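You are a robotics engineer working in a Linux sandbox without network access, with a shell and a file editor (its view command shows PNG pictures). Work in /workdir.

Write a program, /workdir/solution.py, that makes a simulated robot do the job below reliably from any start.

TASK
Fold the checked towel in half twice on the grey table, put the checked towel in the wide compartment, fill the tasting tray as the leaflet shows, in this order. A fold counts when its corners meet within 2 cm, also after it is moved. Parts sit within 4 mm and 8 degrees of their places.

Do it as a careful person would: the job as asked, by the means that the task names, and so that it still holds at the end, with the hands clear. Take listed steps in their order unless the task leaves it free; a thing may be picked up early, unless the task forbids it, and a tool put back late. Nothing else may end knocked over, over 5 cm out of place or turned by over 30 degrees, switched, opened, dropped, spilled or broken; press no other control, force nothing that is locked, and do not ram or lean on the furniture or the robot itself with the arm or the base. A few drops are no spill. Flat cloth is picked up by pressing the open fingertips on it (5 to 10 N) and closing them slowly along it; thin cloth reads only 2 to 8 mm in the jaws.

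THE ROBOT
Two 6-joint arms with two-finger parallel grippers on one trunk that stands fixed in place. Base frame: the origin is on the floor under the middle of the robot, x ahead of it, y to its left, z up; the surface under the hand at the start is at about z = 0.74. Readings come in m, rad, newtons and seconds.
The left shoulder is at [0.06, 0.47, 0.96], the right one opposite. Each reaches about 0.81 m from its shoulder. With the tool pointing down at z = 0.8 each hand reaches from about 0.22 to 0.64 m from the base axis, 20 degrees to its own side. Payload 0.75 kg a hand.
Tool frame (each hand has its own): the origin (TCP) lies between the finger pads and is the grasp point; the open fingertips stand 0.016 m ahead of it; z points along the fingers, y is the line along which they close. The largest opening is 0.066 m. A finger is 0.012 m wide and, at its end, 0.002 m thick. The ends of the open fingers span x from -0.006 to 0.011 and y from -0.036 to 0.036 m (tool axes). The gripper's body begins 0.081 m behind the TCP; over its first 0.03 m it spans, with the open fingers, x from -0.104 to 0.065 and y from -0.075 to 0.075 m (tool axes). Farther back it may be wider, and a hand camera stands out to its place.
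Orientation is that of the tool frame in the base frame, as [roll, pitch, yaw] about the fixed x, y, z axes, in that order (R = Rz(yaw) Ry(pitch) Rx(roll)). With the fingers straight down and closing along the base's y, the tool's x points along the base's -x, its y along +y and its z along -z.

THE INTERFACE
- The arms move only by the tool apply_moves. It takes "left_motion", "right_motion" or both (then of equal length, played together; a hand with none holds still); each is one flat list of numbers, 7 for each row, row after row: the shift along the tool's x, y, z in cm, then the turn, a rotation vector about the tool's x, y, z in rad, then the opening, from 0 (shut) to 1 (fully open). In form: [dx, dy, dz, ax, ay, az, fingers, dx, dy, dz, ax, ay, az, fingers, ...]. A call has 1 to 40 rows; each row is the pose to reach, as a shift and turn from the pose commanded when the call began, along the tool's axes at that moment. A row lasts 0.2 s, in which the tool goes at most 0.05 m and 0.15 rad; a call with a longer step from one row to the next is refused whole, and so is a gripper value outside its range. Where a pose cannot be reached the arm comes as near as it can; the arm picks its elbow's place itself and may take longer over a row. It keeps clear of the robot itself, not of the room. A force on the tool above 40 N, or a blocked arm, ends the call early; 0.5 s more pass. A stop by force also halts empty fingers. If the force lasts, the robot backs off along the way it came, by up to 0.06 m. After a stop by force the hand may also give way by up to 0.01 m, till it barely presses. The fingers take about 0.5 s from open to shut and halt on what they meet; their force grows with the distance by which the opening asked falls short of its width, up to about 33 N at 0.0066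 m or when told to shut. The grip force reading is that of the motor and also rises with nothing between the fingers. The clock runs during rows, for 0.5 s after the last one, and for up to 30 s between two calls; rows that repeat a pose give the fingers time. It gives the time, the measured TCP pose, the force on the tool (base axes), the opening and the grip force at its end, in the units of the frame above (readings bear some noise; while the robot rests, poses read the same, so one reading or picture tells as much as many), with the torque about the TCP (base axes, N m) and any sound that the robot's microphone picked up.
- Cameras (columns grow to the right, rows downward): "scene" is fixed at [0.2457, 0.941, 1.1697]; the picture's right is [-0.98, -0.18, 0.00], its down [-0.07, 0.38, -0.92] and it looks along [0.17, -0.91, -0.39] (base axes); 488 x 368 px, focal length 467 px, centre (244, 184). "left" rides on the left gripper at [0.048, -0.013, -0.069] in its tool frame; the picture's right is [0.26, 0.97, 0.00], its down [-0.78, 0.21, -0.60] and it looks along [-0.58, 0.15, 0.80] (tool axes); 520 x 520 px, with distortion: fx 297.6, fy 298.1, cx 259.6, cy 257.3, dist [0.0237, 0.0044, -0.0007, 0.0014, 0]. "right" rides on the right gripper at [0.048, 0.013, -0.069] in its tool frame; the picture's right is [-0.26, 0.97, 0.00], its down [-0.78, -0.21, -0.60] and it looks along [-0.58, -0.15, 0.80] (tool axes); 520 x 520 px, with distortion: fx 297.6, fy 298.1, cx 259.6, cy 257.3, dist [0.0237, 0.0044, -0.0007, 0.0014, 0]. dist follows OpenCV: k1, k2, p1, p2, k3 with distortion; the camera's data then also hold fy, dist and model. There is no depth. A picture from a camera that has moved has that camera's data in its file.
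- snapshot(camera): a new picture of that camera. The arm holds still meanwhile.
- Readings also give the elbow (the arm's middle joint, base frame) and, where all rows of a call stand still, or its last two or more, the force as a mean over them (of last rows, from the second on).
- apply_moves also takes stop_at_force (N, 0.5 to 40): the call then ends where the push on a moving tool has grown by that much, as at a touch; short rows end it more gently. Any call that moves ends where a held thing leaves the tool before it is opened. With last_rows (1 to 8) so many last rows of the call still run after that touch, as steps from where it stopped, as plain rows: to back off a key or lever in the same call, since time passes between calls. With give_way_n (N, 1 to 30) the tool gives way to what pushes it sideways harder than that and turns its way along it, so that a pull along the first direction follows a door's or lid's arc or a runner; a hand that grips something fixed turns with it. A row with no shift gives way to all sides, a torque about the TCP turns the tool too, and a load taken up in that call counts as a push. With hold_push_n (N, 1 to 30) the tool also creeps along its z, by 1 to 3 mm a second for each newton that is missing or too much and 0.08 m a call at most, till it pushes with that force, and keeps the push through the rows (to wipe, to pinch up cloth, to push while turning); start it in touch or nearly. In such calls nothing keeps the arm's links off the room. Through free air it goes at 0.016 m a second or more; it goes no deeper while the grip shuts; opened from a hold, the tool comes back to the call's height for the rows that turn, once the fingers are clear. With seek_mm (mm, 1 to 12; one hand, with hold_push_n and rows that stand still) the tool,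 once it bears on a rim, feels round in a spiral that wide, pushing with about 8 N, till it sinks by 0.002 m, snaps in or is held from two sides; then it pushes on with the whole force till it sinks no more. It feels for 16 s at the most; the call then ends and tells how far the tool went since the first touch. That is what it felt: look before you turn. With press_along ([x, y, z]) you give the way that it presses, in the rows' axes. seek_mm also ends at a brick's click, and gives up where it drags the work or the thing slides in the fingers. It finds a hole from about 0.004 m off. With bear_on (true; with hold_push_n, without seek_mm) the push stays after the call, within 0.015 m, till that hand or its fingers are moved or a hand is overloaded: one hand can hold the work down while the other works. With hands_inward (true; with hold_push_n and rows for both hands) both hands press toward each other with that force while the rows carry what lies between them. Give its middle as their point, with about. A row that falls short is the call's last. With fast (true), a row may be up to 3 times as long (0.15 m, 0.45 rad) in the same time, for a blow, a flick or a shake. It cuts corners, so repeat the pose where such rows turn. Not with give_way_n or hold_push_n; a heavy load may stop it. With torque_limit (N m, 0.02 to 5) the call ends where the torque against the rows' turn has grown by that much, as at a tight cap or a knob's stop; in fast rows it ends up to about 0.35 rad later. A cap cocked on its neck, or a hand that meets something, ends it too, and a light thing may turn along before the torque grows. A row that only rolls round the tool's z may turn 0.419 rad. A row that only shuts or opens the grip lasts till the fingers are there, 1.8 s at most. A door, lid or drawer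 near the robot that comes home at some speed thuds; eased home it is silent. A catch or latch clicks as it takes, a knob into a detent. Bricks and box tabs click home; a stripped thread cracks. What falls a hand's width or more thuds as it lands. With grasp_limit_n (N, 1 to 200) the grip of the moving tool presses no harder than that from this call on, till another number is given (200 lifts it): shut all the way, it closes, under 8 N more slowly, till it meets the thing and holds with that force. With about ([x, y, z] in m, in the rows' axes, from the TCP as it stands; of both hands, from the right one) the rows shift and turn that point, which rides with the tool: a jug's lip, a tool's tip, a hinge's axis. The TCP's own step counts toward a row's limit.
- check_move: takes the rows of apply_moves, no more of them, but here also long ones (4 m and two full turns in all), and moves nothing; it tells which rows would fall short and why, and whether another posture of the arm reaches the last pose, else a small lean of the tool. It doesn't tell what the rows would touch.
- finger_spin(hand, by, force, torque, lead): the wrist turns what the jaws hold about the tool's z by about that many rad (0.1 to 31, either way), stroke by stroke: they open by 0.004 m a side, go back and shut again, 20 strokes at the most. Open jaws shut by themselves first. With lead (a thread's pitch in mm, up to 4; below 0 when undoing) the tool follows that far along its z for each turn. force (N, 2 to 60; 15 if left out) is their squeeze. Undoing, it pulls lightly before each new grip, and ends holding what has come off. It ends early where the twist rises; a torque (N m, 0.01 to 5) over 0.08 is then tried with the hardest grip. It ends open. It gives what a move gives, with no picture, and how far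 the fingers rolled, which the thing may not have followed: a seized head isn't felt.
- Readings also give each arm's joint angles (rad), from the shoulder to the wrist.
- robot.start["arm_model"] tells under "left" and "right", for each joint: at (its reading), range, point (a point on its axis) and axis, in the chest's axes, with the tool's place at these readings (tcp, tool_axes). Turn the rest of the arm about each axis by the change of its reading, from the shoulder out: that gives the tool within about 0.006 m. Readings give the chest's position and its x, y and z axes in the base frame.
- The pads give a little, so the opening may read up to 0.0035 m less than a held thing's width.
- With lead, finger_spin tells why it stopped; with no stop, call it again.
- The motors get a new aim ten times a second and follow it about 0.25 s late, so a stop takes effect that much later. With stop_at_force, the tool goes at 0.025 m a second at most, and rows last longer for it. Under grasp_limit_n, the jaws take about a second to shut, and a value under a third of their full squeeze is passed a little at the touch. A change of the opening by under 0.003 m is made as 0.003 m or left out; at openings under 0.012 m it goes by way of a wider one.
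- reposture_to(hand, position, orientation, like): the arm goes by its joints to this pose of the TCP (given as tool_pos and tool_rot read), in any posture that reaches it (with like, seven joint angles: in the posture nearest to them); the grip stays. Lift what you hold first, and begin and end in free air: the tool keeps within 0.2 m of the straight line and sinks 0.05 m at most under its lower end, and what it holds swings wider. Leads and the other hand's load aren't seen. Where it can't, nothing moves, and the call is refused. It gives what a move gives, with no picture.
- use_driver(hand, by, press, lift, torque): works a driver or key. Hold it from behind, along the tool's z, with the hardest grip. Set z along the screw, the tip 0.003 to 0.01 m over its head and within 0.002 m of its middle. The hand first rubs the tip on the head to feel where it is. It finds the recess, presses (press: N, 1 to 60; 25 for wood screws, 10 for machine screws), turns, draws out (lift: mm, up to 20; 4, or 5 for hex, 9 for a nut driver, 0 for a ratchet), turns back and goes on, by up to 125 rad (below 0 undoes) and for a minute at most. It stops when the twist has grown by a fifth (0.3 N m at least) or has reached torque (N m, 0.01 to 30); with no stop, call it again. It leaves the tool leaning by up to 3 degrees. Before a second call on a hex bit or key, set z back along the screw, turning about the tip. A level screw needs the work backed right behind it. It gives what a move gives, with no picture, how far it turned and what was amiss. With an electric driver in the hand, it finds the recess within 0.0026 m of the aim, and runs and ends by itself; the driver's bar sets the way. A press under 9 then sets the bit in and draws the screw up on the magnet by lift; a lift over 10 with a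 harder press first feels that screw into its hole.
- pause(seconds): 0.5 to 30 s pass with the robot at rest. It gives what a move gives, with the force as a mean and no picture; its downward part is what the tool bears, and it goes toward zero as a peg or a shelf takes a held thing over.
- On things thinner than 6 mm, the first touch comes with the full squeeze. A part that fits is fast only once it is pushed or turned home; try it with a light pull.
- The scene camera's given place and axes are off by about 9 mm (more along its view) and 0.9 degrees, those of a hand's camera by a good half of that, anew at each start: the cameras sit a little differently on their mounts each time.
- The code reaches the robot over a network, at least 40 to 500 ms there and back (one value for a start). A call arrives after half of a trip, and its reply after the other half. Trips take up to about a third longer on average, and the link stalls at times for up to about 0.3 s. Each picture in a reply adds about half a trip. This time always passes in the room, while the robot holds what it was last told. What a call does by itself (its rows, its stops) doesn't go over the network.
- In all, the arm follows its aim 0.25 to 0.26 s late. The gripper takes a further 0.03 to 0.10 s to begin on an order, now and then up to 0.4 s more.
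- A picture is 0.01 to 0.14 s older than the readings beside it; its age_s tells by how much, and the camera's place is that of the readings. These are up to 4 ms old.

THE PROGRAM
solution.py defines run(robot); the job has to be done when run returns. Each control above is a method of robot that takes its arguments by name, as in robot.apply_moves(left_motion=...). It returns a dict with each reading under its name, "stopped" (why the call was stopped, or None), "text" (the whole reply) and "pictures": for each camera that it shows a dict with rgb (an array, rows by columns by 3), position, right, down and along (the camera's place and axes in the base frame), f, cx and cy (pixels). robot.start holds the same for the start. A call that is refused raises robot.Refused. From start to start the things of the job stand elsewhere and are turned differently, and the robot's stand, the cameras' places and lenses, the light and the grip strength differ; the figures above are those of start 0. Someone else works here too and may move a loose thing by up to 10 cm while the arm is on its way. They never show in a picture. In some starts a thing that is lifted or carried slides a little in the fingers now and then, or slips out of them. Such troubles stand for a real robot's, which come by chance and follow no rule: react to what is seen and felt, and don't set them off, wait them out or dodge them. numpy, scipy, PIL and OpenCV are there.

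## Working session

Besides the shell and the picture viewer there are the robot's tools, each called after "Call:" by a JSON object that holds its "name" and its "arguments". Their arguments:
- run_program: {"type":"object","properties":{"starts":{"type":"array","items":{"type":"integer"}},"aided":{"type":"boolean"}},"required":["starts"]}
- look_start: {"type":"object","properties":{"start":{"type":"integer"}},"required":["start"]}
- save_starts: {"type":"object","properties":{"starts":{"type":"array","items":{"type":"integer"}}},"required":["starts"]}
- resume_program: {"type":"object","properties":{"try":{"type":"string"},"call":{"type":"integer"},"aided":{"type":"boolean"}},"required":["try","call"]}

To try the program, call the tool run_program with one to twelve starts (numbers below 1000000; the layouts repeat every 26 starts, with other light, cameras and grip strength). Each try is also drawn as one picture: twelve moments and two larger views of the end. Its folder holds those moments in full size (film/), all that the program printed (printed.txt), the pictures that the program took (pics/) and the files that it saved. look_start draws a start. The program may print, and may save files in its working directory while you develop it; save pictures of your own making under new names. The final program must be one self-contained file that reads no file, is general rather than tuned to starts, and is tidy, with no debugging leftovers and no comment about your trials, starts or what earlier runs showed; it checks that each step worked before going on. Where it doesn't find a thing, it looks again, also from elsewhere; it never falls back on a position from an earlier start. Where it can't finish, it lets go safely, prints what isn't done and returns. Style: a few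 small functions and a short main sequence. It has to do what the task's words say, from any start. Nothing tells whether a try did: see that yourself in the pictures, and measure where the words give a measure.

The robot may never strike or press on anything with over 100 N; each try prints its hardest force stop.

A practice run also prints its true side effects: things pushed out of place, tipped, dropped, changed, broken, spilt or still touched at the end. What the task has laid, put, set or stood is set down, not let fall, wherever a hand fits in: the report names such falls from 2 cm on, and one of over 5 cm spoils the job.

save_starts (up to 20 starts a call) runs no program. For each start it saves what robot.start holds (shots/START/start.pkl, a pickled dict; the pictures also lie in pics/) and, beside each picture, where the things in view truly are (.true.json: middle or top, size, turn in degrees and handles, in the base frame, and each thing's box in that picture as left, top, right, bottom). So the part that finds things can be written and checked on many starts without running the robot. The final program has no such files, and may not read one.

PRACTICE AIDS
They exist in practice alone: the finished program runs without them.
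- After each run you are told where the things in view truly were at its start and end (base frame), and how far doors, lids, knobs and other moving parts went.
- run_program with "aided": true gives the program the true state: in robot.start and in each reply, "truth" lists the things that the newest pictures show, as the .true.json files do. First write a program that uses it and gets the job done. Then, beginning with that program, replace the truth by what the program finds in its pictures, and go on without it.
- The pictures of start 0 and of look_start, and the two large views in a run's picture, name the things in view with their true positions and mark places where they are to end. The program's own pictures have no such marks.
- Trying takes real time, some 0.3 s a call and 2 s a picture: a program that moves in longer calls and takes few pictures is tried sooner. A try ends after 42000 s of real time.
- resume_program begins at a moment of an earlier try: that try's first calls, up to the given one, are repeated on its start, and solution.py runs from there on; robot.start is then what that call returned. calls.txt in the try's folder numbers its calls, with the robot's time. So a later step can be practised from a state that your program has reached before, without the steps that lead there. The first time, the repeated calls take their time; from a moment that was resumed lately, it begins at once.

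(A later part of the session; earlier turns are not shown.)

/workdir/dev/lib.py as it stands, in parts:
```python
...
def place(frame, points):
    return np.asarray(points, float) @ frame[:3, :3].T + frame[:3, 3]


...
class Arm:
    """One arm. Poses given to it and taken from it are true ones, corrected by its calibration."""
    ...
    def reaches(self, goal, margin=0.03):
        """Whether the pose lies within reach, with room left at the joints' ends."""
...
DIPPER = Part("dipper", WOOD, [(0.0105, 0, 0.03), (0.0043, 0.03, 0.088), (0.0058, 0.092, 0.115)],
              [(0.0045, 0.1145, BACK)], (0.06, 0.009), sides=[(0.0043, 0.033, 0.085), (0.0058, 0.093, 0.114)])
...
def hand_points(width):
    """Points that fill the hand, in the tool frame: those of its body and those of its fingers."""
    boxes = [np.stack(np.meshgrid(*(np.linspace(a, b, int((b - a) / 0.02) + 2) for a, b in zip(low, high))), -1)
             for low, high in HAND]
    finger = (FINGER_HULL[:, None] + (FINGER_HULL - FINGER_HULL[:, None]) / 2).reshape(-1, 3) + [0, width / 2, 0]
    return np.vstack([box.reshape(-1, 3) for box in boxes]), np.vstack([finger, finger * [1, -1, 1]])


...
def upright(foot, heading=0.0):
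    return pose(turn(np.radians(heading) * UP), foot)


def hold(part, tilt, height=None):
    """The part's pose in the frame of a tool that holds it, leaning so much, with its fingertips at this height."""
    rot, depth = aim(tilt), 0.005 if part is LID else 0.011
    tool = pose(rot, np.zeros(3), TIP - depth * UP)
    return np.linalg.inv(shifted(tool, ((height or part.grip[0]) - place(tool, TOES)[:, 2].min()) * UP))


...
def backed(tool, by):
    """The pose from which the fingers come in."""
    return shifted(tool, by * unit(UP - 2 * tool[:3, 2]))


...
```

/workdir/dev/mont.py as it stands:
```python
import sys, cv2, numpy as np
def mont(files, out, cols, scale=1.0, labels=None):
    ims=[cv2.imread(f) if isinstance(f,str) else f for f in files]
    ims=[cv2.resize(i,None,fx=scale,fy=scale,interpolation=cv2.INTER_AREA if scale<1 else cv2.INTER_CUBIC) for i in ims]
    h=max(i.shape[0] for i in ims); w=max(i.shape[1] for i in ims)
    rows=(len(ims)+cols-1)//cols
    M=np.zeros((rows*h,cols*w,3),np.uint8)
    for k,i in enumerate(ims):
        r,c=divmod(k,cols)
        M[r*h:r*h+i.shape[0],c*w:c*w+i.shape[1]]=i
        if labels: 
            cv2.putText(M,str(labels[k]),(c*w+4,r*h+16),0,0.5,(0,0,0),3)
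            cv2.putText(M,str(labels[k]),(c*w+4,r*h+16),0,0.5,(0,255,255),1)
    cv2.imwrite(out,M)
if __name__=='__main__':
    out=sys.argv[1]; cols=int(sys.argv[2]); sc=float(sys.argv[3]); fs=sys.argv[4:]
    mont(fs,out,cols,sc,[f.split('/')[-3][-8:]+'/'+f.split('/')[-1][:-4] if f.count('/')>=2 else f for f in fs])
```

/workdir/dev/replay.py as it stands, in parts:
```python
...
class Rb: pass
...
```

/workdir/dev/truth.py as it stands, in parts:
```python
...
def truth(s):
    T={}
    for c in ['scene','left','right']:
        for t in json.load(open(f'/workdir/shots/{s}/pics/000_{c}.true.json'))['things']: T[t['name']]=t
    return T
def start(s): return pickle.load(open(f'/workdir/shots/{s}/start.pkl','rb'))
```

```bash
cd /workdir/dev; cat parts/p8_hands.py parts/devlog.py build.sh meet0.py; cat parts/cloth5.py parts/exp15.py; cat fake.py
```

```text
# ---------------------------------------------------------------- handling the parts

HAND = [((-0.025, -0.075, -0.111), (0.025, 0.075, -0.081)), ((-0.104, -0.025, -0.14), (-0.025, 0.025, -0.085)),
        ((0.025, -0.03, -0.1), (0.065, 0.03, -0.063)), ((-0.035, -0.035, -0.25), (0.035, 0.035, -0.111))]
TOES = np.array([[0.0084, 0, 0.0159], [-0.0013, 0, 0.0159]])


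def hand_points(width):
    """Points that fill the hand, in the tool frame: those of its body and those of its fingers."""
    boxes = [np.stack(np.meshgrid(*(np.linspace(a, b, int((b - a) / 0.02) + 2) for a, b in zip(low, high))), -1)
             for low, high in HAND]
    finger = (FINGER_HULL[:, None] + (FINGER_HULL - FINGER_HULL[:, None]) / 2).reshape(-1, 3) + [0, width / 2, 0]
    return np.vstack([box.reshape(-1, 3) for box in boxes]), np.vstack([finger, finger * [1, -1, 1]])


def room(points, things):
    """How near these points come to any of the standing things."""
    least = 1.0
    for part, frame in things.items():
        own = points.reshape(-1, 3) - frame[:3, 3]
        for radius, _, top in part.cylinders:
            least = min(least, np.maximum(norm(own[:, :2]) - radius, own[:, 2] - top).min())
    return least


def bearing(arm, point):
    """The direction in degrees from the arm's shoulder to a point."""
    return np.angle(flat(point - arm.points[1]), deg=True)


def upright(foot, heading=0.0):
    return pose(turn(np.radians(heading) * UP), foot)


def hold(part, tilt, height=None):
    """The part's pose in the frame of a tool that holds it, leaning so much, with its fingertips at this height."""
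    rot, depth = aim(tilt), 0.005 if part is LID else 0.011
    tool = pose(rot, np.zeros(3), TIP - depth * UP)
    return np.linalg.inv(shifted(tool, ((height or part.grip[0]) - place(tool, TOES)[:, 2].min()) * UP))


def opening_for(part):
    return min(1.0, (part.grip[1] + 0.02) / JAWS)


def backed(tool, by):
    """The pose from which the fingers come in."""
    return shifted(tool, by * unit(UP - 2 * tool[:3, 2]))


def plan_grasp(arm, part, foot, things, tilt):
    """Tilt and heading, near to the usual ones, with which the hand can take the part and touch nothing else."""
    body, fingers = hand_points(opening_for(part) * JAWS)
    options = []
    for lean in range(max(0, tilt - 20), 66, 5):
        for swing in range(-75, 76, 15):
            heading = bearing(arm, foot) + swing
            tool = upright(foot, heading) @ np.linalg.inv(hold(part, lean))
            gap = min(room(place(backed(tool, by), np.vstack([body, fingers])), things) for by in (0, 0.025, 0.05))
            gap = min(gap, place(tool, body)[:, 2].min() - TABLE)
            options.append((abs(lean - tilt) + abs(swing) / 4 + 6000 * max(0.018 - gap, 0), lean, heading, tool))
    for _, lean, heading, tool in sorted(options, key=lambda option: option[0]):
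        if all(arm.reaches(goal) for goal in (tool, backed(tool, 0.06), shifted(tool, 0.04 * UP))):
            return lean, heading
    raise Failed(f"the {part.name} is out of the {arm.name} hand's reach")


def travel(arm, goal, things, load=None, opening=None, within=None):
    """Take the hand, with the part and its pose in the hand that `load` gives, over the things to a pose."""
    points = np.vstack(hand_points(JAWS))
    if load:
        points = np.vstack([points] + [place(load[1], circle([0, 0, low], radius)[0]) for radius, low, _ in load[0].cylinders])
    best = (-np.inf,)
    for level in max(arm.goal[2, 3], goal[2, 3]) + np.arange(0, 0.17, 0.02):
        raised = [shifted(end, (level - end[2, 3]) * UP) for end in (arm.goal, goal)]
        stops = [arm.nearest(stop) for stop in raised[:1] + between(*raised, 4)]
        gap = room(np.array([place(stop, points) for one, other in zip(stops, stops[1:])
                             for stop in between(one, other, 5)]), things)
        best = max(best, (gap, stops), key=lambda pair: pair[0])
        if gap > 0.015:
            break
    path = arm.line(*best[1], goal, step=0.03)
    checked(play({arm: path + [goal]}, {arm: [arm.opening if opening is None else opening] * (len(path) + 1)}))
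    if within and distance(arm.tool, goal) > within:
        checked(move({arm: goal}, within=within))


def checked(reply):
    if reply["stopped"]:
        raise Failed(reply["stopped"])


def close_on(arm, part, frame, grip, lean=0.0):
    """From where the part is in view, go in on it and shut the fingers; `grip` is its pose in the hand to be."""
    for by in (0.022, 0):
        frame, share = fit_part(arm.look(), part.seen_as, frame, 0.01 if by else 0.003, lean, 0.004 if lean else 0.0015)
        if share < FITS:
            raise Failed(f"the {part.name} is not where it was seen")
        checked(move({arm: backed(frame @ np.linalg.inv(grip), by)}, step=0.012, within=0.0015))
    shut(arm, part)


# ---- DEV ONLY
import pickle, time
LOG = []
class Logged:
    def __init__(s, robot):
        s.r = robot; s.start = robot.start; s.Refused = robot.Refused; s.last = robot.start; s.truth = robot.start.get('truth'); s.n = 0
        LOG.append(('start', robot.start))
    def __getattr__(s, name):
        def call(**kw):
            s.n += 1
            r = getattr(s.r, name)(**kw)
            if r.get('truth'): s.truth = r['truth'] + [t for t in s.truth or [] if t['name'] not in [u['name'] for u in r['truth']]]
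            if 'time' in r: s.last = r
            LOG.append((name, kw, r, s.n))
            return r
        return call
    def thing(s, name):
        for t in s.truth or []:
            if t['name'] == name: return t
OUT = open('out.txt', 'w')
def note(*a):
    with np.printoptions(precision=4, suppress=True, linewidth=200): print(*a, file=OUT, flush=True)
def keep(tag, obj): LOG.append(('keep', tag, obj))
def dump(): pickle.dump(LOG, open('log.pkl', 'wb'))
#!/bin/bash
# usage: build.sh exp.py  -> dev build ; parts p*.py in order
cd /workdir/dev/parts; cat $(ls p[0-9]*.py | LC_ALL=C sort) devlog.py ids.py "$@" > /workdir/solution.py; python3 -m py_compile /workdir/solution.py
cat $(ls p[0-9]*.py | LC_ALL=C sort) > /workdir/dev/lib.py
from lib import *
from truth import *
from replay import Rb
from scipy.spatial import cKDTree
r=Rb(); r.start=start(0); L,R=Arm(r,'left'),Arm(r,'right')
foot=np.array([.38,0,.765])
for tl,hl_ in ((40,.047),(50,.047),(50,.04),(55,.047)):
  for tr in (15,25):
    o=[]
    for hl,hr in((-60,50),(-75,50),(-90,50),(-75,70),(-90,90),(-90,20),(-75,0)):
        A=upright(foot,hl)@np.linalg.inv(hold(DIPPER,tl,hl_)); B=upright(foot,hr)@np.linalg.inv(hold(DIPPER,tr,.092))
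        a=place(A,np.vstack(hand_points(.009))); b=place(B,np.vstack(hand_points(.035)))
        o.append('%d/%d:%d%s'%(hl,hr,1000*cKDTree(a).query(b)[0].min(),'' if L.reaches(A) and R.reaches(B) and R.reaches(backed(B,.06)) else 'X'))
    print(tl,hl_,tr,*o)
# leaflet vs parts
for s in range(26):
    T=truth(s)
    if 'tray leaflet' not in T: continue
    l=T['tray leaflet']; c=flat(np.array(l['centre'])); w=np.exp(1j*np.radians(l['yaw'])); o=[]
    for n,t in T.items():
        if 'honey' in n or 'lid' in n:
            q=(flat(np.array(t['centre']))-c)/w; o.append((round(float(np.hypot(max(abs(q.real)-l['size'][0]/2,0),max(abs(q.imag)-l['size'][1]/2,0))),3),n))
    print(s,min(o),end='; ')
def xyz(c, z): return np.array([c.real, c.imag, z])
def corners(robot): return np.array(robot.thing('checked towel')['own_corners'])
def tw(robot, tag):
    t = robot.thing('checked towel'); c = corners(robot)
    note(tag, robot.last['time'], 'top', t['top_z'], 'open', t['lies_open'], 'gaps', [int(1000*norm(c[i]-c[j])) for i, j in ((0,1),(2,3),(0,3),(1,2),(0,2),(1,3))], '|', (c*1000).astype(int).tolist()); keep(tag, c)
def shot(robot, tag): robot.snapshot(camera='scene'); tw(robot, tag)
N = 14
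def top_path(spot, tilt, heading, opening, z=.001, roll=0):
    toe = TIP + [0.0048*(tilt > 10), 0, 0]
    return [pose(turn(np.radians([0, roll, 0]))@aim(tilt, heading), xyz(spot, TABLE+z), toe)]*(N+1), np.linspace(opening, 0, N+1)
def edge_path(edge, out, tilt, heading, overlap, high=.004, opening=1.0, last=15.0, floor=0):
    """outer finger on the table, inner finger standing `high` above it, `overlap` inside the edge"""
    out3 = xyz(out, 0); toe = TIP + [0.0048*(tilt > 10), 0, 0]
    ws = np.linspace(opening, 0, N+1)*JAWS; path = []
    for w in ws:
        roll = np.arcsin(min(np.interp(w, [.030, .048], (np.ones(2)*high)[::-1])/max(w, 1e-6), np.sin(np.radians(last))))
        rot = turn(roll*np.cross(UP, out3)) @ aim(tilt, heading)
        path.append(pose(rot, xyz(edge + out*(w*np.cos(roll) - overlap), TABLE+floor+.0005), toe + [0, np.sign(rot[:, 1] @ out3)*w/2, 0]))
    return path, ws/JAWS
def braced(a, g):
    tip = place(g, TIP); return pose(turn(.016*np.cross(UP, unit(at(tip - a.points[1], 0))))@g[:3, :3], tip, TIP)
def pinch(robot, plans, force=7, shut=0):
    first = {a: braced(a, p[0][0]) for a, p in plans.items()}
    down = [round(float(v), 3) for v in -list(first.values())[0][2, :3]]
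    move({a: shifted(g, .022*UP) for a, g in first.items()}, {a: p[1][0] for a, p in plans.items()}, within=.002)
    move(first, step=.005, free=False)
    rub({a: [p[1][0]]*6 for a, p in plans.items()}, hold_push_n=force, press_along=down)
    mm = lambda v: np.round(v*1000).astype(int).tolist()
    txt = [(mm(a.tip - place(first[a], TIP)), round(a.force[2]), round(float(np.degrees(angle_of(p[0][0][:3,:3].T@a.tool[:3,:3])[0])), 1)) for a, p in plans.items()]
    r = rub({a: np.maximum(np.r_[p[1][1:], 0, 0], shut) for a, p in plans.items()}, {a: [braced(a, g) for g in p[0][1:]] for a, p in plans.items()})
    if r['stopped']:
        note(' stop', r['stopped'][:50], [a.width for a in plans])
        rub({a: np.r_[np.linspace(a.width/JAWS, 0, 4)[1:], 0, 0, 0] for a in plans})
    note(' pinch', txt, '->', [(a.width, mm(a.tip - place(p[0][-1], TIP)), round(a.force[2])) for a, p in plans.items()])
    return {a: p[0][-1] for a, p in plans.items()}
def leaned(lean): return turn(np.radians(np.cross(UP, xyz(complex(lean), 0))))
def carry(goals, mid, ways, step=.012, give=-1):
    """ways: place, height, yaw, lean (complex degrees: the way the hand's body goes)"""
    paths = {a: [a.goal] for a in goals}
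    for xy, z, yaw, *lean in ways:
        for more in range(0, 45, 4):
            frame = pose(leaned(sum(lean)+more*give)@turn(np.radians(yaw)*UP), xyz(xy, TABLE+z), xyz(mid, TABLE))
            if all(a.reaches(frame@g) for a, g in goals.items()): break
        count = max(rows_needed(paths[a][-1], frame@g, step) for a, g in goals.items())
        for a, g in goals.items(): paths[a] += between(paths[a][-1], frame@g, count)
    r = play({a: p[1:]+p[-1:] for a, p in paths.items()})
    if r['stopped'] or min(a.width for a in goals) < .001: note('  carry', z, r['stopped'], [a.width for a in goals])
def letgo(arms, opening=.35):
    rub({a: np.linspace(0, opening, 4)[1:] for a in arms})
    move({a: shifted(a.goal, .05*UP) for a in arms}, step=.015)
def gaze(target, far, tilt, heading):
    rot = aim(tilt, heading); d = rot @ np.array([-np.sin(.3), 0, np.cos(.3)])
    return pose(rot, target - far*d, [.048, 0, -.069])
LAND = {'A': [(.175,.165,0), (.155,.135,0), (.09,.07,0), (.012,.010,0)],
        'B': [(.225,.165,0), (.195,.12,0), (.11,.05,0), (.012,.010,0)],
        'C': [(.175,.165,0), (.155,.135,0), (.09,.07,-15), (.015,.012,-33)],
        'D': [(.225,.165,0), (.195,.12,0), (.11,.05,-15), (.015,.012,-33)]}
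def fold1(robot, arms, land, bias=(0, .004), opening=.8, inset=.028, force=7):
    L, R = arms
    sheet = survey_towel(arms); keep('calib', {a.name: (a.offsets, a.remount) for a in arms})
    gauge = np.mean(sheet(np.array([0,.3,.3+.4j,.4j])) - flat(corners(robot))); keep('gauge', gauge); note('gauge', np.round(gauge, 4))
    tray = flat(np.array(robot.thing('tasting tray')['centre'])) + gauge
    x0 = tray.real-.135
    spots = {a: sheet(.15+bias[a is R]+.2j+a.side*(.2-inset)*1j) for a in arms}; mid = (spots[L]+spots[R])/2
    yaw = np.degrees(np.angle((spots[L]-spots[R])/1j))
    plans = {a: top_path(spots[a], 0, yaw-90*a.side, opening) for a in arms}
    move({a: a.nearest(shifted(p[0][0], .10*UP)) for a, p in plans.items()}, {L: 1, R: 1}); L.look(); R.look()
    goals = pinch(robot, plans, force)
    carry(goals, mid, [(mid, .02, 0)])
    empty = [a for a in arms if a.width < .001]
    if empty:
        note('RETRY', [a.name for a in empty])
        carry(goals, mid, [(mid, .003, 0)]); letgo(arms, .8); shot(robot, 'retry')
        c = flat(corners(robot)) + gauge; along = (c[2]+c[3]-c[0]-c[1]); along /= abs(along)
        spots = {R: (c[0]+c[1])/2 + bias[1] + (inset+.007)*along, L: (c[2]+c[3])/2 - (inset-.007)*along}; mid = (spots[L]+spots[R])/2
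        plans = {a: top_path(spots[a], 0, yaw-90*a.side, opening) for a in arms}
        goals = pinch(robot, plans, 9)
    y = max(0, tray.imag+.148+.243)*1j
    carry(goals, mid, [(mid, .05, 0)] + [(x0+dx+y, z, -yaw, lean) for dx, z, lean in LAND[land]])
    letgo(arms); shot(robot, 'fold1')
    return gauge, x0, y, tray
#  crease1, flip (overlap, high, opening, inset, lean, crease2), transfer (overlap, high, opening)
VARS = {0:(1,(.053,.003,1,.078,15,1),(.036,.005,.85)), 1:(1,(.053,.0045,1,.078,0,1),(.030,.006,.8)),
        2:(1,(.053,.006,1,.078,0,1),(.042,.005,.9)), 4:(0,(.053,.003,1,.088,0,1),(.036,.007,.85)),
        7:(1,(.053,.0045,1,.088,15,1),(.025,.006,.75)), 8:(1,(.053,.006,1,.088,15,0),(.036,.004,.85)),
        10:(1,(.053,.003,1,.098,15,1),(.030,.004,.8)), 11:(0,(.053,.0045,1,.098,0,0),(.036,.005,.85)),
        12:(1,(.056,.006,1,.098,0,1),(.030,.006,.8)), 16:(1,(.050,.004,.95,.083,15,1),(.042,.007,.9)),
        3:(1,(.050,.005,.95,.083,0,1),(.036,.005,.85)), 9:(0,(.050,.004,.95,.073,0,1),(.030,.005,.8))}
def press(goals, opening, force=6):
    move({a: shifted(g, .03*UP) for a, g in goals.items()}, {a: opening for a in goals}, within=.003)
    move(goals, step=.005, free=False)
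    rub({a: [opening]*4 for a in goals}, hold_push_n=force, press_along=[round(float(v), 3) for v in -list(goals.values())[0][2, :3]])
    note('  press', [(np.round(1000*(a.tip-place(g, TIP))).astype(int).tolist(), round(a.force[2])) for a, g in goals.items()])
    move({a: shifted(g, .035*UP) for a, g in goals.items()}, step=.012)
deg = lambda w: float(np.degrees(np.angle(w)))
def seen(robot, tag, r, k, gauge):
    e = r[0] - gauge - flat(corners(robot))[k]; note('  see', tag, np.round(1000*e), round(deg(r[1])), round(float(r[2]), 2)); return r
def least_tilt(R, spot, heading, z=.755):
    return next(t for t in range(0, 42, 3) if t > 38 or R.reaches(pose(aim(t, heading), xyz(spot, z), TIP)))
def flip(robot, arms, gauge, tray, x0, y, views, overlap, high, opening, inset, lean, crease):
    L, R = arms
    c1, way, q = seen(robot, 'right', find_checks(views, x0+.147+y-.2j, 1, (0, -.145+.15j), -.043+.007j, .746), 1, gauge)
    end = c1 - inset*way; yE = max(tray.imag+.148+.222, .0)
    move({R: shifted(edge_path(end, -1j*way, 0, deg(way), overlap)[0][0], .05*UP), L: L.nearest(gaze(xyz(end+.33j, .745), .26, 10, -60))}, {L: 1, R: 1})
    goals = pinch(robot, {R: edge_path(end, -1j*way, 0, deg(way), overlap, high, opening)}, 5)
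    goals = {R: shifted(goals[R], at(R.tip - place(goals[R], TIP), 0))}
    mid = flat(place(goals[R], TIP)); x = mid.real; yaw = -deg(way)
    carry(goals, mid, [(mid+.01j, .06, yaw), (mid-.02j, .19, yaw), (x+(yE-.26)*1j, .19, yaw), (x+(yE-.20)*1j, .17, yaw, lean*1j)], step=.02)
    move({L: L.nearest(gaze(xyz(end.real+.015+(yE-.06)*1j, .775), .30, 30, -80))}); v = L.look(); shot(robot, 'top')
    c2, way2, q = seen(robot, 'left', find_checks([v], x+inset+yE*1j, 1, (0, -.145-.13j), -.043-.043j, .746, .04), 2, gauge)
    apex = robot.thing('checked towel')['top_z'] - R.tip[2]; off = np.clip(.018+(apex-.011)*1.4, .012, .047); note('  apex', round(apex, 4), round(off, 3))
    keep('tip', R.tool)
    move({L: shifted(L.goal, np.array([0, .07, .02]))})
    yaw += deg(way2); goal = c2 - .001 - (inset + off*1j)*way2; lean = lean*1j
    carry(goals, mid, [(goal-.085j*way2, .095, yaw, lean), (goal-.026j*way2, .04, yaw, lean), (goal, .014, yaw, lean)], give=-1j)
    L.look(); shot(robot, 'down'); note('  at', np.round(1000*(flat(R.tip)-goal)), np.round(1000*(flat(R.tip)-gauge)))
    rub({R: [.2, .4, .6, .6]})
    play({R: R.line(R.nearest(shifted(R.goal, np.array([0, .03, .004]))), step=.008)})
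    move({R: R.nearest(shifted(R.goal, np.array([0, -.003, .04])))}, step=.015)
    move({R: R.nearest(pose(aim(-12, 0), xyz(c2-.10j-.09, .90)))}, {R: 1}); vl, vr = L.look(), R.look(); shot(robot, 'fold2')
    move({L: L.nearest(gaze(xyz(tray+.15j+.04, .78), .56, 48, -80))})
    K, way, q = seen(robot, 'pack', find_checks([vr], c2, way2, (0, -.145-.18j), -.007-.007j, .751), 0, gauge)
    if q < .4: K, way = c2, way2
    if crease:
        press({R: pose(aim(0, deg(way)+90), xyz((K+c2)/2+way*(-.058-.186j), TABLE+.007), TIP)}, 1); shot(robot, 'crease2')
    return (K+c2)/2, way
def twist(robot, R, gauge, K, way, to, by):
    centre = K + way*(-.072-.097j); first = 0 if by > 0 else 90; by -= deg(way)
    tilt = next(t for t in range(0, 40, 3) if t > 36 or R.reaches(pose(aim(t, first), xyz(centre+.02j, .78), TIP)) and R.reaches(pose(aim(t, first+by), xyz(to+.01j, .78), TIP)))
    g = pose(aim(tilt, first), xyz(centre, TABLE+.007), TIP); move({R: shifted(g, .04*UP)}); move({R: g}, step=.006, free=False)
    down = [round(float(v), 3) for v in -g[2, :3]]
    rub({R: [1]*4}, hold_push_n=5, press_along=down)
    via = [pose(aim(tilt, first+by*t), xyz(centre+(to-centre)*t+.02j*np.sin(np.pi*t), TABLE+.007), TIP) for t in np.linspace(0, 1, 17)[1:]]
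    rub({R: [1]*16}, {R: via}, hold_push_n=5, press_along=down); move({R: shifted(R.tool, .04*UP)}, step=.015)
    move({R: R.nearest(pose(aim(-12, 0), xyz(to-.02, .90)))}); v = R.look(); shot(robot, 'twisted')
    way *= np.exp(1j*np.radians(by))
    K = to - way*(-.072-.097j); r = seen(robot, 'pack', find_checks([v], K, way, (0, -.145-.18j), -.007-.007j, .751, .024, 15), 0, gauge)
    return r[:2] if r[2] > .4 else (K, way)
def transfer(robot, arms, gauge, tray, K, way, overlap, high, opening):
    L, R = arms; home = tray-.041j
    K, way = twist(robot, R, gauge, K, way, tray.real + (tray.imag+.148+.125)*1j, 90)
    edge, out = K + way*(-.147-.097j), -way
    plan = edge_path(edge, out, 0, deg(out*1j), overlap, high, opening, 22)
    move({R: R.nearest(shifted(plan[0][0], .06*UP))}); R.look()
    goals = pinch(robot, {R: plan}, 5); mid = flat(place(goals[R], TIP)); shot(robot, 'pinched')
    yaw = deg(-1j/out); end = home - .07j
    carry(goals, mid, [(mid, .065, 0), (end+.05j, .065, yaw), (end, .03, yaw), (end, .022, yaw)], step=.015)
    letgo([R], .45); move({R: pose(aim(-15, 0), xyz(home-.05, .93))}, {R: 1}); v = R.look(); shot(robot, 'end')
    K, way, q = seen(robot, 'in', find_checks([v], home-.097+.07j, 1j, (0, -.145-.18j), -.007-.007j, .759, .024, 15), 0, gauge)
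    if q > .4:
        press({R: pose(aim(0, deg(way)-90), xyz(K+way*(-.058-.186j), TABLE+.015), TIP)}, 1); shot(robot, 'crease3')
def run(robot):
    sid = start_id(robot); robot = Logged(robot)
    arms = L, R = Arm(robot, 'left'), Arm(robot, 'right')
    if sid not in VARS: return print(time.ctime())
    v = VARS[sid]; note(sid, v, time.ctime()[11:19])
    try:
        gauge, x0, y, tray = fold1(robot, arms, 'B', (-.002, -.001), .8)
        if v[0]: press({a: pose(aim(0, -90*a.side), xyz(x0+.004+y+a.side*.168j, TABLE+.004), TIP) for a in arms}, .05); shot(robot, 'crease1')
        move({a: a.nearest(pose(aim(-10, -30*a.side), xyz(x0+.05+y+a.side*.15j, .90))) for a in arms}, {L: 1, R: 1}); views = [L.look(), R.look()]
        K, way = flip(robot, arms, gauge, tray, x0, y, views, *v[1])
        transfer(robot, arms, gauge, tray, K, way, *v[2])
    except (Failed, robot.Refused) as e:
        import traceback; note(traceback.format_exc()[-700:])
    finally:
        dump()
"""Dry run of solution.py against a kinematic fake (no pictures): catches typos and reach problems."""
import sys, numpy as np, pickle, importlib.util, os, copy
from scipy.spatial.transform import Rotation
def fake_robot(S, start):
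    class Fake:
        class Refused(Exception): pass
        def __init__(s):
            s.start=start; s.arms={n:S.Arm(s,n) for n in('left','right')}; s.state={k:v for k,v in start.items()}; s.t=0
        def apply_moves(s, **kw):
            for n,a in s.arms.items():
                rows=kw.get(n+'_motion')
                if rows is None: continue
                rows=np.array(rows).reshape(-1,7); assert len(rows)<=40
                base=a.forward(a.joints)[0]; prev=np.eye(4)
                for r in rows:
                    f=S.pose(S.turn(r[3:6]),r[:3]/100)
                    assert S.norm(f[:3,3]-prev[:3,3])<.05 and S.norm(S.angle_of(prev[:3,:3].T@f[:3,:3]))<.15, 'step'
                    prev=f; a.joints=a.solve(base@f,a.joints)
                T=a.forward(a.joints)[0]; j=np.zeros(7); j[S.JOINTS]=a.joints
                s.state.update({n+'_tool_pos':T[:3,3],n+'_tool_rot':Rotation.from_matrix(T[:3,:3]).as_euler('xyz'),n+'_joint angles':j,n+'_grip_width':max(.003,rows[-1,6]*.066)})
            s.t+=len(rows if rows is not None else np.array(kw['left_motion']).reshape(-1,7))*.2+.7
            return dict(s.state,stopped=None,time=s.t)
        def snapshot(s,camera): return dict(pictures=start['pictures'])
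    return Fake()
```

View /workdir/start0/pics/000_scene.png

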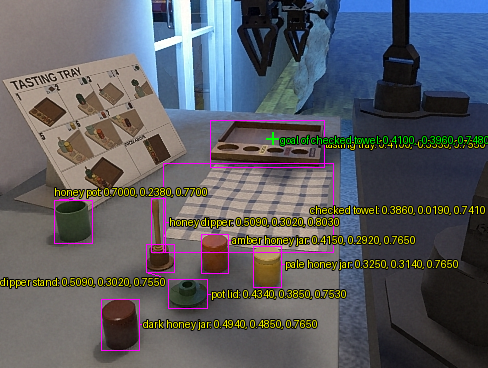

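```bash
cd /workdir/dev; ./build.sh cloth5.py exp16.py; cat loc0.py vw.py replay.py | head -90; cat > meet1.py <<'E'
from lib import *
from truth import *
from replay import Rb
from scipy.spatial import cKDTree
r=Rb(); r.start=start(0); L,R=Arm(r,'left'),Arm(r,'right')
print(np.degrees(L.limits).round())
foot=np.array([.38,0,.775])
for tl in (40,50,60,70):
  for tr in (15,25,35,45):
    o=[]
    for hl,hr in((-90,90),(-75,70),(-60,50),(-60,30),(-90,0),(-45,30),(-30,30)):
        A=upright(foot,hl)@np.linalg.inv(hold(DIPPER,tl,.042)); B=upright(foot,hr)@np.linalg.inv(hold(DIPPER,tr,.095))
        a=place(A,np.vstack(hand_points(.009))); b=place(B,np.vstack(hand_points(.035)))
        o.append('%d/%d:%2d%s'%(hl,hr,1000*cKDTree(a).query(b)[0].min(),' ' if L.reaches(A) and R.reaches(B) and R.reaches(backed(B,.06)) else 'X'))
    print(tl,tr,*o)
for s in range(26):
    T=truth(s); print(s,' '.join('%s(%.2f,%.2f)'%(n.split()[0 if 'jar' in n else 1][:4],*T[n]['centre'][:2]) for n in ('honey pot','dipper stand','pot lid','pale honey jar','amber honey jar','dark honey jar') if n in T))
E
python3 meet1.py
```

```text
from vw import *
import time
P={'honey pot':POT,'pot lid':LID,'pale honey jar':JARS[0],'amber honey jar':JARS[1],'dark honey jar':JARS[2],'dipper stand':STAND}
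ims=[]
for d,views,T in cached('010'):
    if len(views)<20: continue
    L=[v for v in views[14:] if v.arm.name=='left']; found={}; t=time.time(); o=[]
    found=locate(L[:3],P.values(),(.22,.1),(.85,.6)); feet=flat(table_grid((.22,.1),(.85,.6),TABLE,.005)).ravel()
    for n,p in P.items():
        f=found[p]; sc=outline_scores(L[:3],p,feet); o.append((p.name,np.round(1000*(f[:2,3]-T[n][:2])).astype(int).tolist(),round(float(sc[abs(feet-flat(T[n]))<.02].max()),2),round(float(sc[abs(feet-flat(T[n]))>.05].max()),2)))
    print(d,round(time.time()-t,1),o)
    for n,p in P.items():
        o=[]
        for v in L:
            f=found[p]; e=p.edges(f,v.camera[:3,3])[0]
            if inside(v.clear(3),v.project(e)).mean()>.8 and (f[:3,3]-v.camera[:3,3])@v.camera[:3,2]>0 and norm(f[:3,3]-v.camera[:3,3])<.36:
                g,sh=fit_part(v,p,f,.008); o.append('%+.1f,%+.1f,%+.1f(%.2f)'%(*(1000*(g[:3,3]-at(T[n],TABLE))),sh))
                if sh<.8: ims.append(crop(v,g[:3,3]+.025*UP,.05,260,marks=p.edges(g,v.camera[:3,3])[0]))
        print('   ',p.name,*o)
if ims: sheet(ims[:24],6)
from lib import *
import pickle
def cached(only=''):
    for d,(views,T) in pickle.load(open('/workdir/dev/views.pkl','rb')).items():
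        if only not in d: continue
        for v in views: v.logs=cv2.GaussianBlur(np.log(v.rgb.astype(np.float32)+25),(0,0),.8); v.tones=v.logs-.7*v.logs.mean(2,keepdims=True)
        for a in {v.arm for v in views}: balance_white(a,views[:12])
        yield d,views,T
        for v in views: v.logs=v.tones=None
def crop(v,c,half,size=390,gamma=.7,marks=None):
    px=v.project(c); R=half*298/((c-v.camera[:3,3])@v.camera[:3,2]); k=size/2/R
    M=np.array([[-k,0,size/2+k*px[0]],[0,-k,size/2+k*px[1]]]); im=cv2.warpAffine(v.rgb,M,(size,size),flags=cv2.INTER_CUBIC); im=(255*(im/255.)**gamma).astype(np.uint8)
    if marks is not None:
        for p in v.project(marks): cv2.circle(im,tuple(map(int,np.round((M@[p[0],p[1],1])*8))),8,(255,0,0),-1,cv2.LINE_AA,3)
    return im
def sheet(ims,cols,f='/workdir/dev/m.png'):
    ims=list(ims); ims+=[ims[0]*0]*(-len(ims)%cols)
    cv2.imwrite(f,np.vstack([np.hstack(ims[i:i+cols]) for i in range(0,len(ims),cols)])[...,::-1])
import pickle, numpy as np, lib
from lib import *
class Rb: pass
def load(d): return pickle.load(open(f'/workdir/runs/{d}/log.pkl','rb'))
def replay(d):
    log=load(d); r=Rb(); r.start=log[0][1]
    arms={n:Arm(r,n) for n in('left','right')}; views=[]
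    for e in log[1:]:
        if e[0]=='keep':
            if e[1]=='calib':
                for n,(o,m) in e[2].items(): arms[n].offsets,arms[n].remount=o,m
                for v in views: v.update()
        elif e[0]=='snapshot':
            n=e[1]['camera']
            if n in arms:
                v=View(e[2]['pictures'][n],arms[n]); v.truth={t['name']:t for t in e[2].get('truth',[])}; v.n=e[3]; views.append(v)
        elif 'time' in e[2]:
            for a in arms.values(): a.read(e[2])
    return log,arms,views
def kept(log,tag): return [e[2] for e in log if e[0]=='keep' and e[1]==tag]
[[-175.  175.]
 [-104.   70.]
 [   2.  178.]
 [-175.  175.]
 [-105.  126.]
 [-175.  175.]]
40 15 -90/90: 1  -75/70: 2  -60/50: 2  -60/30: 1  -90/0: 1  -45/30: 2  -30/30: 0 
40 25 -90/90: 4  -75/70: 4  -60/50: 2  -60/30: 2  -90/0: 2  -45/30: 1  -30/30: 2 
40 35 -90/90: 2  -75/70: 0  -60/50: 2  -60/30: 2  -90/0: 2  -45/30: 2  -30/30: 2 
40 45 -90/90: 8  -75/70: 4  -60/50: 3  -60/30: 4  -90/0: 4  -45/30: 2  -30/30: 2 
50 15 -90/90: 1  -75/70: 3  -60/50: 3  -60/30: 2  -90/0: 2  -45/30: 3  -30/30: 2 
50 25 -90/90: 2  -75/70: 1  -60/50: 5  -60/30: 1  -90/0: 1  -45/30: 3  -30/30: 2 
50 35 -90/90:11  -75/70: 1  -60/50: 5  -60/30: 1  -90/0: 1  -45/30: 2  -30/30: 0 
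50 45 -90/90:10  -75/70: 2  -60/50: 5  -60/30: 2  -90/0: 2  -45/30: 1  -30/30: 2 
60 15 -90/90: 9  -75/70: 8  -60/50: 3  -60/30: 3  -90/0: 3  -45/30: 3  -30/30: 2 
60 25 -90/90:19  -75/70: 9  -60/50: 8  -60/30: 3  -90/0: 3  -45/30: 4  -30/30: 3 
60 35 -90/90:18  -75/70: 9  -60/50: 8  -60/30: 6  -90/0: 6  -45/30: 4  -30/30: 1 
60 45 -90/90:18  -75/70: 9  -60/50: 9  -60/30: 6  -90/0: 6  -45/30: 3  -30/30: 1 
70 15 -90/90:26  -75/70:19  -60/50:11  -60/30: 7  -90/0: 7  -45/30: 4  -30/30: 3 
70 25 -90/90:27  -75/70:19  -60/50:13  -60/30: 7  -90/0: 7  -45/30: 3  -30/30: 3 
70 35 -90/90:27  -75/70:19  -60/50:16  -60/30: 7  -90/0: 7  -45/30: 3  -30/30: 2 
70 45 -90/90:26  -75/70:18  -60/50:16  -60/30:15  -90/0:15  -45/30: 1  -30/30: 2 
0 pot(0.70,0.24) stan(0.51,0.30) lid(0.43,0.39) pale(0.33,0.31) ambe(0.41,0.29) dark(0.49,0.48)
1 pot(0.61,0.45) lid(0.45,0.30) pale(0.33,0.37) ambe(0.76,0.31) dark(0.28,0.28)
2 pot(0.36,0.30) lid(0.31,0.45) pale(0.48,0.31) ambe(0.67,0.34) dark(0.46,0.49)
3 pot(0.49,0.45) stan(0.54,0.27) lid(0.63,0.42) pale(0.76,0.26) ambe(0.44,0.35) dark(0.79,0.33)
4 pot(0.47,0.42) stan(0.67,0.14) lid(0.49,0.31) pale(0.39,0.39) ambe(0.40,0.30) dark(0.30,0.41)
5 pot(0.65,0.36) lid(0.46,0.29) pale(0.40,0.38) ambe(0.54,0.37) dark(0.33,0.24)
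6 pot(0.71,0.36) lid(0.54,0.31) pale(0.46,0.45) ambe(0.45,0.30) dark(0.38,0.39)
7 pot(0.68,0.29) lid(0.53,0.46) pale(0.27,0.46) ambe(0.28,0.35) dark(0.52,0.37)
8 pot(0.63,0.37) lid(0.39,0.38) pale(0.50,0.32) ambe(0.29,0.34) dark(0.30,0.42)
9 pot(0.46,0.30) stan(0.74,0.24) lid(0.56,0.35) pale(0.63,0.43) ambe(0.38,0.46) dark(0.33,0.38)
10 pot(0.52,0.41) lid(0.41,0.34) pale(0.43,0.42) ambe(0.30,0.29) dark(0.35,0.46)
11 pot(0.71,0.27) stan(0.59,0.31) lid(0.45,0.29) pale(0.38,0.46) ambe(0.36,0.35) dark(0.26,0.42)
12 pot(0.70,0.29) stan(0.66,0.17) lid(0.47,0.36) pale(0.35,0.44) ambe(0.56,0.40) dark(0.34,0.32)
13 pot(0.67,0.39) lid(0.33,0.29) pale(0.53,0.34) ambe(0.33,0.47) dark(0.37,0.39)
14 pot(0.54,0.41) lid(0.51,0.29) pale(0.42,0.38) ambe(0.40,0.29) dark(0.74,0.39)
15 pot(0.50,0.29) stan(0.70,0.15) lid(0.33,0.33) pale(0.68,0.38) ambe(0.40,0.47) dark(0.29,0.43)
16 pot(0.34,0.29) stan(0.67,0.17) lid(0.47,0.32) pale(0.68,0.46) ambe(0.39,0.49) dark(0.32,0.40)
17 pot(0.52,0.41) lid(0.53,0.27) pale(0.41,0.31) ambe(0.33,0.27) dark(0.69,0.26)
18 pot(0.30,0.36) stan(0.61,0.30) lid(0.59,0.46) pale(0.42,0.28) ambe(0.50,0.29) dark(0.45,0.38)
19 pot(0.37,0.44) stan(0.71,0.19) lid(0.70,0.39) pale(0.47,0.43) ambe(0.38,0.27) dark(0.47,0.29)
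20 pot(0.73,0.39) lid(0.53,0.44) pale(0.35,0.40) ambe(0.53,0.36) dark(0.40,0.28)
21 pot(0.50,0.33) stan(0.67,0.15) lid(0.51,0.44) pale(0.31,0.41) ambe(0.39,0.30) dark(0.41,0.48)
22 pot(0.57,0.44) stan(0.55,0.28) lid(0.34,0.50) pale(0.45,0.30) ambe(0.28,0.29) dark(0.46,0.44)
23 pot(0.40,0.31) stan(0.64,0.31) lid(0.52,0.39) pale(0.68,0.17) ambe(0.51,0.28) dark(0.28,0.30)
24 pot(0.68,0.36) stan(0.70,0.20) lid(0.31,0.46) pale(0.30,0.35) ambe(0.39,0.30) dark(0.51,0.39)
25 pot(0.55,0.47) lid(0.41,0.49) pale(0.40,0.32) ambe(0.72,0.42) dark(0.60,0.32)
```

```bash
cd /workdir/dev; python3 -c "
from truth import *
for s in (1,2,5,6,7,8,10,13,14,17,20,25):
    T=truth(s); print(s,[ (n,np.round(t['centre'],2).tolist()) for n,t in T.items() if 'dipper' in n or 'leaf' in n])
"; cat truth.py; python3 mont.py m.png 3 1 ../shots/{1,2,5,6,7,8}/pics/000_scene.png
```

```text
1 [('honey dipper', [0.64, 0.26, 0.8])]
2 [('honey dipper', [0.67, 0.23, 0.8])]
5 [('honey dipper', [0.72, 0.2, 0.8])]
6 [('honey dipper', [0.72, 0.26, 0.8])]
7 [('honey dipper', [0.58, 0.28, 0.8]), ('tray leaflet', [0.75, -0.07, 0.87])]
8 [('honey dipper', [0.67, 0.26, 0.8])]
10 [('honey dipper', [0.71, 0.22, 0.8])]
13 [('honey dipper', [0.64, 0.29, 0.8])]
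14 [('honey dipper', [0.66, 0.27, 0.8]), ('tray leaflet', [0.74, -0.18, 0.87])]
17 [('honey dipper', [0.68, 0.18, 0.8])]
20 [('honey dipper', [0.57, 0.3, 0.8])]
25 [('honey dipper', [0.7, 0.31, 0.8])]
import json,pickle,numpy as np
def truth(s):
    T={}
    for c in ['scene','left','right']:
        for t in json.load(open(f'/workdir/shots/{s}/pics/000_{c}.true.json'))['things']: T[t['name']]=t
    return T
def start(s): return pickle.load(open(f'/workdir/shots/{s}/start.pkl','rb'))
```

View /workdir/dev/m.png

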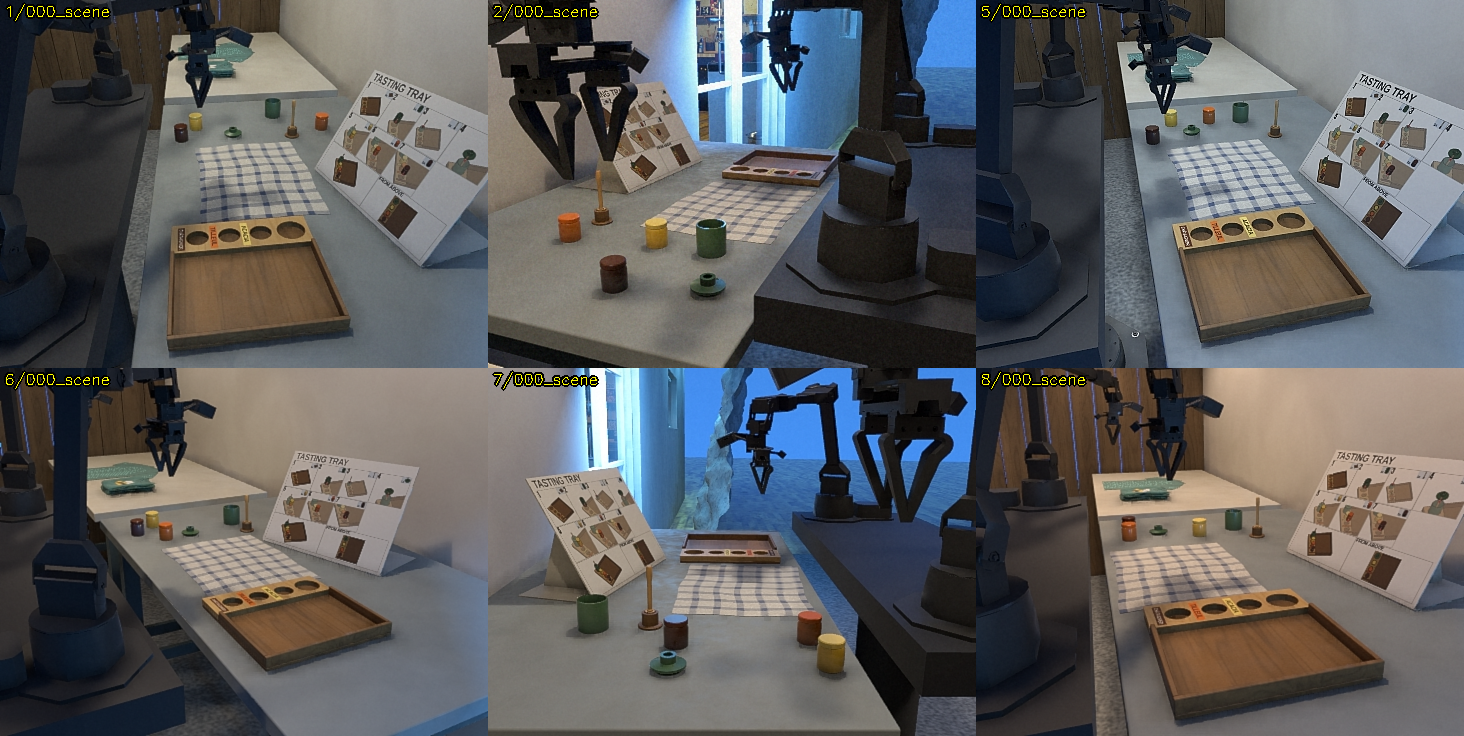

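```bash
cd /workdir/dev; grep -n "look\|gaze" parts/exp7.py parts/exp6.py | head -20; cat tray0.py | head -20; cat dry14.py; cat rep2.py | head -30; cat tagpics.py
```

```text
parts/exp7.py:8:        move({a: a.nearest(pose(aim(-15, 0), xyz(x0+.01+y+a.side*.16j, .89))) for a in arms}); L.look(); R.look()
parts/exp7.py:9:        move({a: a.nearest(pose(aim(0, -90*a.side), xyz(x0+.08+y+a.side*.19j, .88))) for a in arms}); L.look(); R.look(); shot(robot, 'seen')
parts/exp7.py:18:        goals = pinch(robot, plans); L.look(); R.look()
parts/exp7.py:24:        move({L: L.nearest(pose(aim(-10, -60), xyz(y1+.26j-.06, .90))), R: R.nearest(pose(aim(-10, 60), xyz(y1-.06j-.06, .90)))}); L.look(); R.look()
parts/exp7.py:25:        move({L: pose(aim(-15,0), np.array([.33,.32,1.0]))}); L.look()
parts/exp7.py:29:        move({R: shifted(plans[R][0][0], .05*UP)}); R.look()
parts/exp7.py:30:        goals = pinch(robot, plans); R.look()
parts/exp7.py:36:        letgo([R], .5); move({R: pose(aim(-15, 0), xyz(home-.08, .93))}); R.look(); shot(robot, 'end')
parts/exp7.py:38:        move({R: R.nearest(pose(aim(-10, 0), xyz(block-.10, .90))), L: L.nearest(pose(aim(-15,0), np.array([.5,.35,1.0])))}); R.look(); L.look()
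parts/exp7.py:39:        move({R: R.nearest(pose(aim(0, 90), xyz(block-.06j, .88))), L: L.nearest(pose(aim(0,-40), np.array([.42,.42,.95])))}); R.look(); L.look()
parts/exp7.py:44:            move({L: L.nearest(pose(aim(10, h), xyz(p-.03*np.exp(1j*np.radians(h)), .90)))}); L.look()
parts/exp6.py:24:            if k == 0: L.look(); R.look()
parts/exp6.py:28:            if k == 0: L.look(); R.look()
from vw import *
import time,lib
ims=[]
for d,views,T in cached():
    R=[v for v in views if v.arm.name=='right']; t=time.time()
    try: tr=find_tray(R[:6])
    except Failed as e: print(d,e); continue
    o=[]
    for v in R:
        if inside(v.clear(),v.project(place(tr,tray_edges()[0]))).mean()>.6:
            g,sh=fit_tray(v,tr,.005); o.append('%+.1f,%+.1f,%+.1f(%.2f)'%(*(1000*(place(g,[0,ROW,BLOCK])-place(tr,[0,ROW,BLOCK]))),sh))
    print(d,round(time.time()-t,1),np.round(1000*(tr[:2,3]-T['tasting tray'][:2]),1),round(np.degrees(angle_of(tr[:3,:3])[2]),1),*o)
import os,sys; sys.path.insert(0,'/workdir'); os.makedirs('/tmp/dry',exist_ok=True)
from fake import *; from truth import *
os.chdir('/tmp/dry'); import solution as S
S.SAG=S.SAG*0; S.SLACK=S.SLACK*0
for s in (map(int,sys.argv[1:]) if sys.argv[1:] else S.VARS):
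    st=start(s); T=truth(s); T.setdefault('tasting tray',dict(name='tasting tray',centre=[.41,-.355,.755])); st['truth']=list(T.values()); c=S.flat(np.array(T['checked towel']['own_corners']))
    S.survey_towel=lambda arms: (lambda p: c[0]+p*(c[1]-c[0])/abs(c[1]-c[0]))
    tr=T['tasting tray']['centre']; x0=tr[0]-.135; y=max(0,tr[1]+.39); yE=tr[1]+.388
    def shot(robot,tag):
        t=robot.thing('checked towel')
        pass
    S.shot=shot; S.find_checks=lambda views,corner,way,*a: (corner,complex(way),1.0); S.note=lambda *a: print(*a) if 'Trace' in str(a) or 'Failed' in str(a) or a[0]=='tilt' else None
    r=fake_robot(S,st); S.run(r); print(s,round(r.t),round(x0,3),round(y,3))
"""compact: per tag, corners relative to c2 (mm) and the largest gap"""
import sys,re,ast,numpy as np
run=sys.argv[1]
for s in sys.argv[2:]:
    out=[]
    for l in open(f'/workdir/runs/{run}_start{s}/out.txt').read().split('\n'):
        l=l.replace('np.complex128','').replace('np.float64','').replace(', ',',')
        if '|' in l and 'gaps' in l:
            tag=l.split()[0]; c=np.array(ast.literal_eval(l.split('|')[1].strip())); d=lambda i,j:'%d,%d'%tuple((c[i]-c[j])[:2])
            if tag in('fold1','crease1','retry'): out.append(f'{tag} R {d(1,0)} L {d(2,3)};')
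            elif tag=='top': out.append(f'top c2 {c[2][0]},{c[2][1]};')
            elif tag not in('down','pinched','twisted'):
                g=max(np.linalg.norm(c[i]-c[j]) for i in range(4) for j in range(4)); out.append(f'\n   {tag} [{g:.0f}] c0 {d(0,2)} c1 {d(1,2)} c3 {d(3,2)} @{c[2][0]},{c[2][1]} dz{np.ptp(c[:,2])};')
        elif l.startswith(' pinch'): out.append('w'+','.join(re.findall(r'\((0\.\d+),',l.split('->')[-1]))+';')
        elif l.startswith('  see'): out.append('see'+l[5:]+';') if 'right' not in l and 'left' not in l else None
        elif l.startswith(' stop'): out.append('STOP;') if 'held' not in l else None
        elif l.startswith(('gauge','  press','  at','  File','    ')): pass
        elif l: out.append(l.strip()[:110]+';')
    print(' '.join(out))
"""tagpics.py RUN cols scale spec starts : spec = tag:cam[:box],...  last picture of that camera before the tag's scene shot"""
import sys,cv2,pickle,numpy as np
from mont import mont
run,cols,sc,spec=sys.argv[1],int(sys.argv[2]),float(sys.argv[3]),sys.argv[4]; ims=[];names=[]
for s in sys.argv[5:]:
    log=pickle.load(open(f'/workdir/runs/{run}_start{s}/log.pkl','rb'))
    for sp in spec.split(','):
        tag,cam,*box=sp.split(':'); last=None; got=None
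        for e in log[1:]:
            if e[0]=='snapshot' and e[1]['camera'][0]==cam: last=e[2]['pictures'][e[1]['camera']]['rgb']
            if e[0]=='keep' and e[1]==tag and got is None: got=last
        i=np.zeros((520,520,3),np.uint8) if got is None else (got[::-1,::-1,::-1] if cam!='s' else got[...,::-1])
        if box: x,y,w=map(int,box[0].split('/')); i=i[y:y+w,x:x+w]
        ims.append(cv2.resize(i,(400,400),interpolation=cv2.INTER_AREA if i.shape[0]>400 else cv2.INTER_CUBIC)); names.append(f'{s} {tag}')
mont(ims,'/workdir/dev/m.png',cols,sc,names)
```

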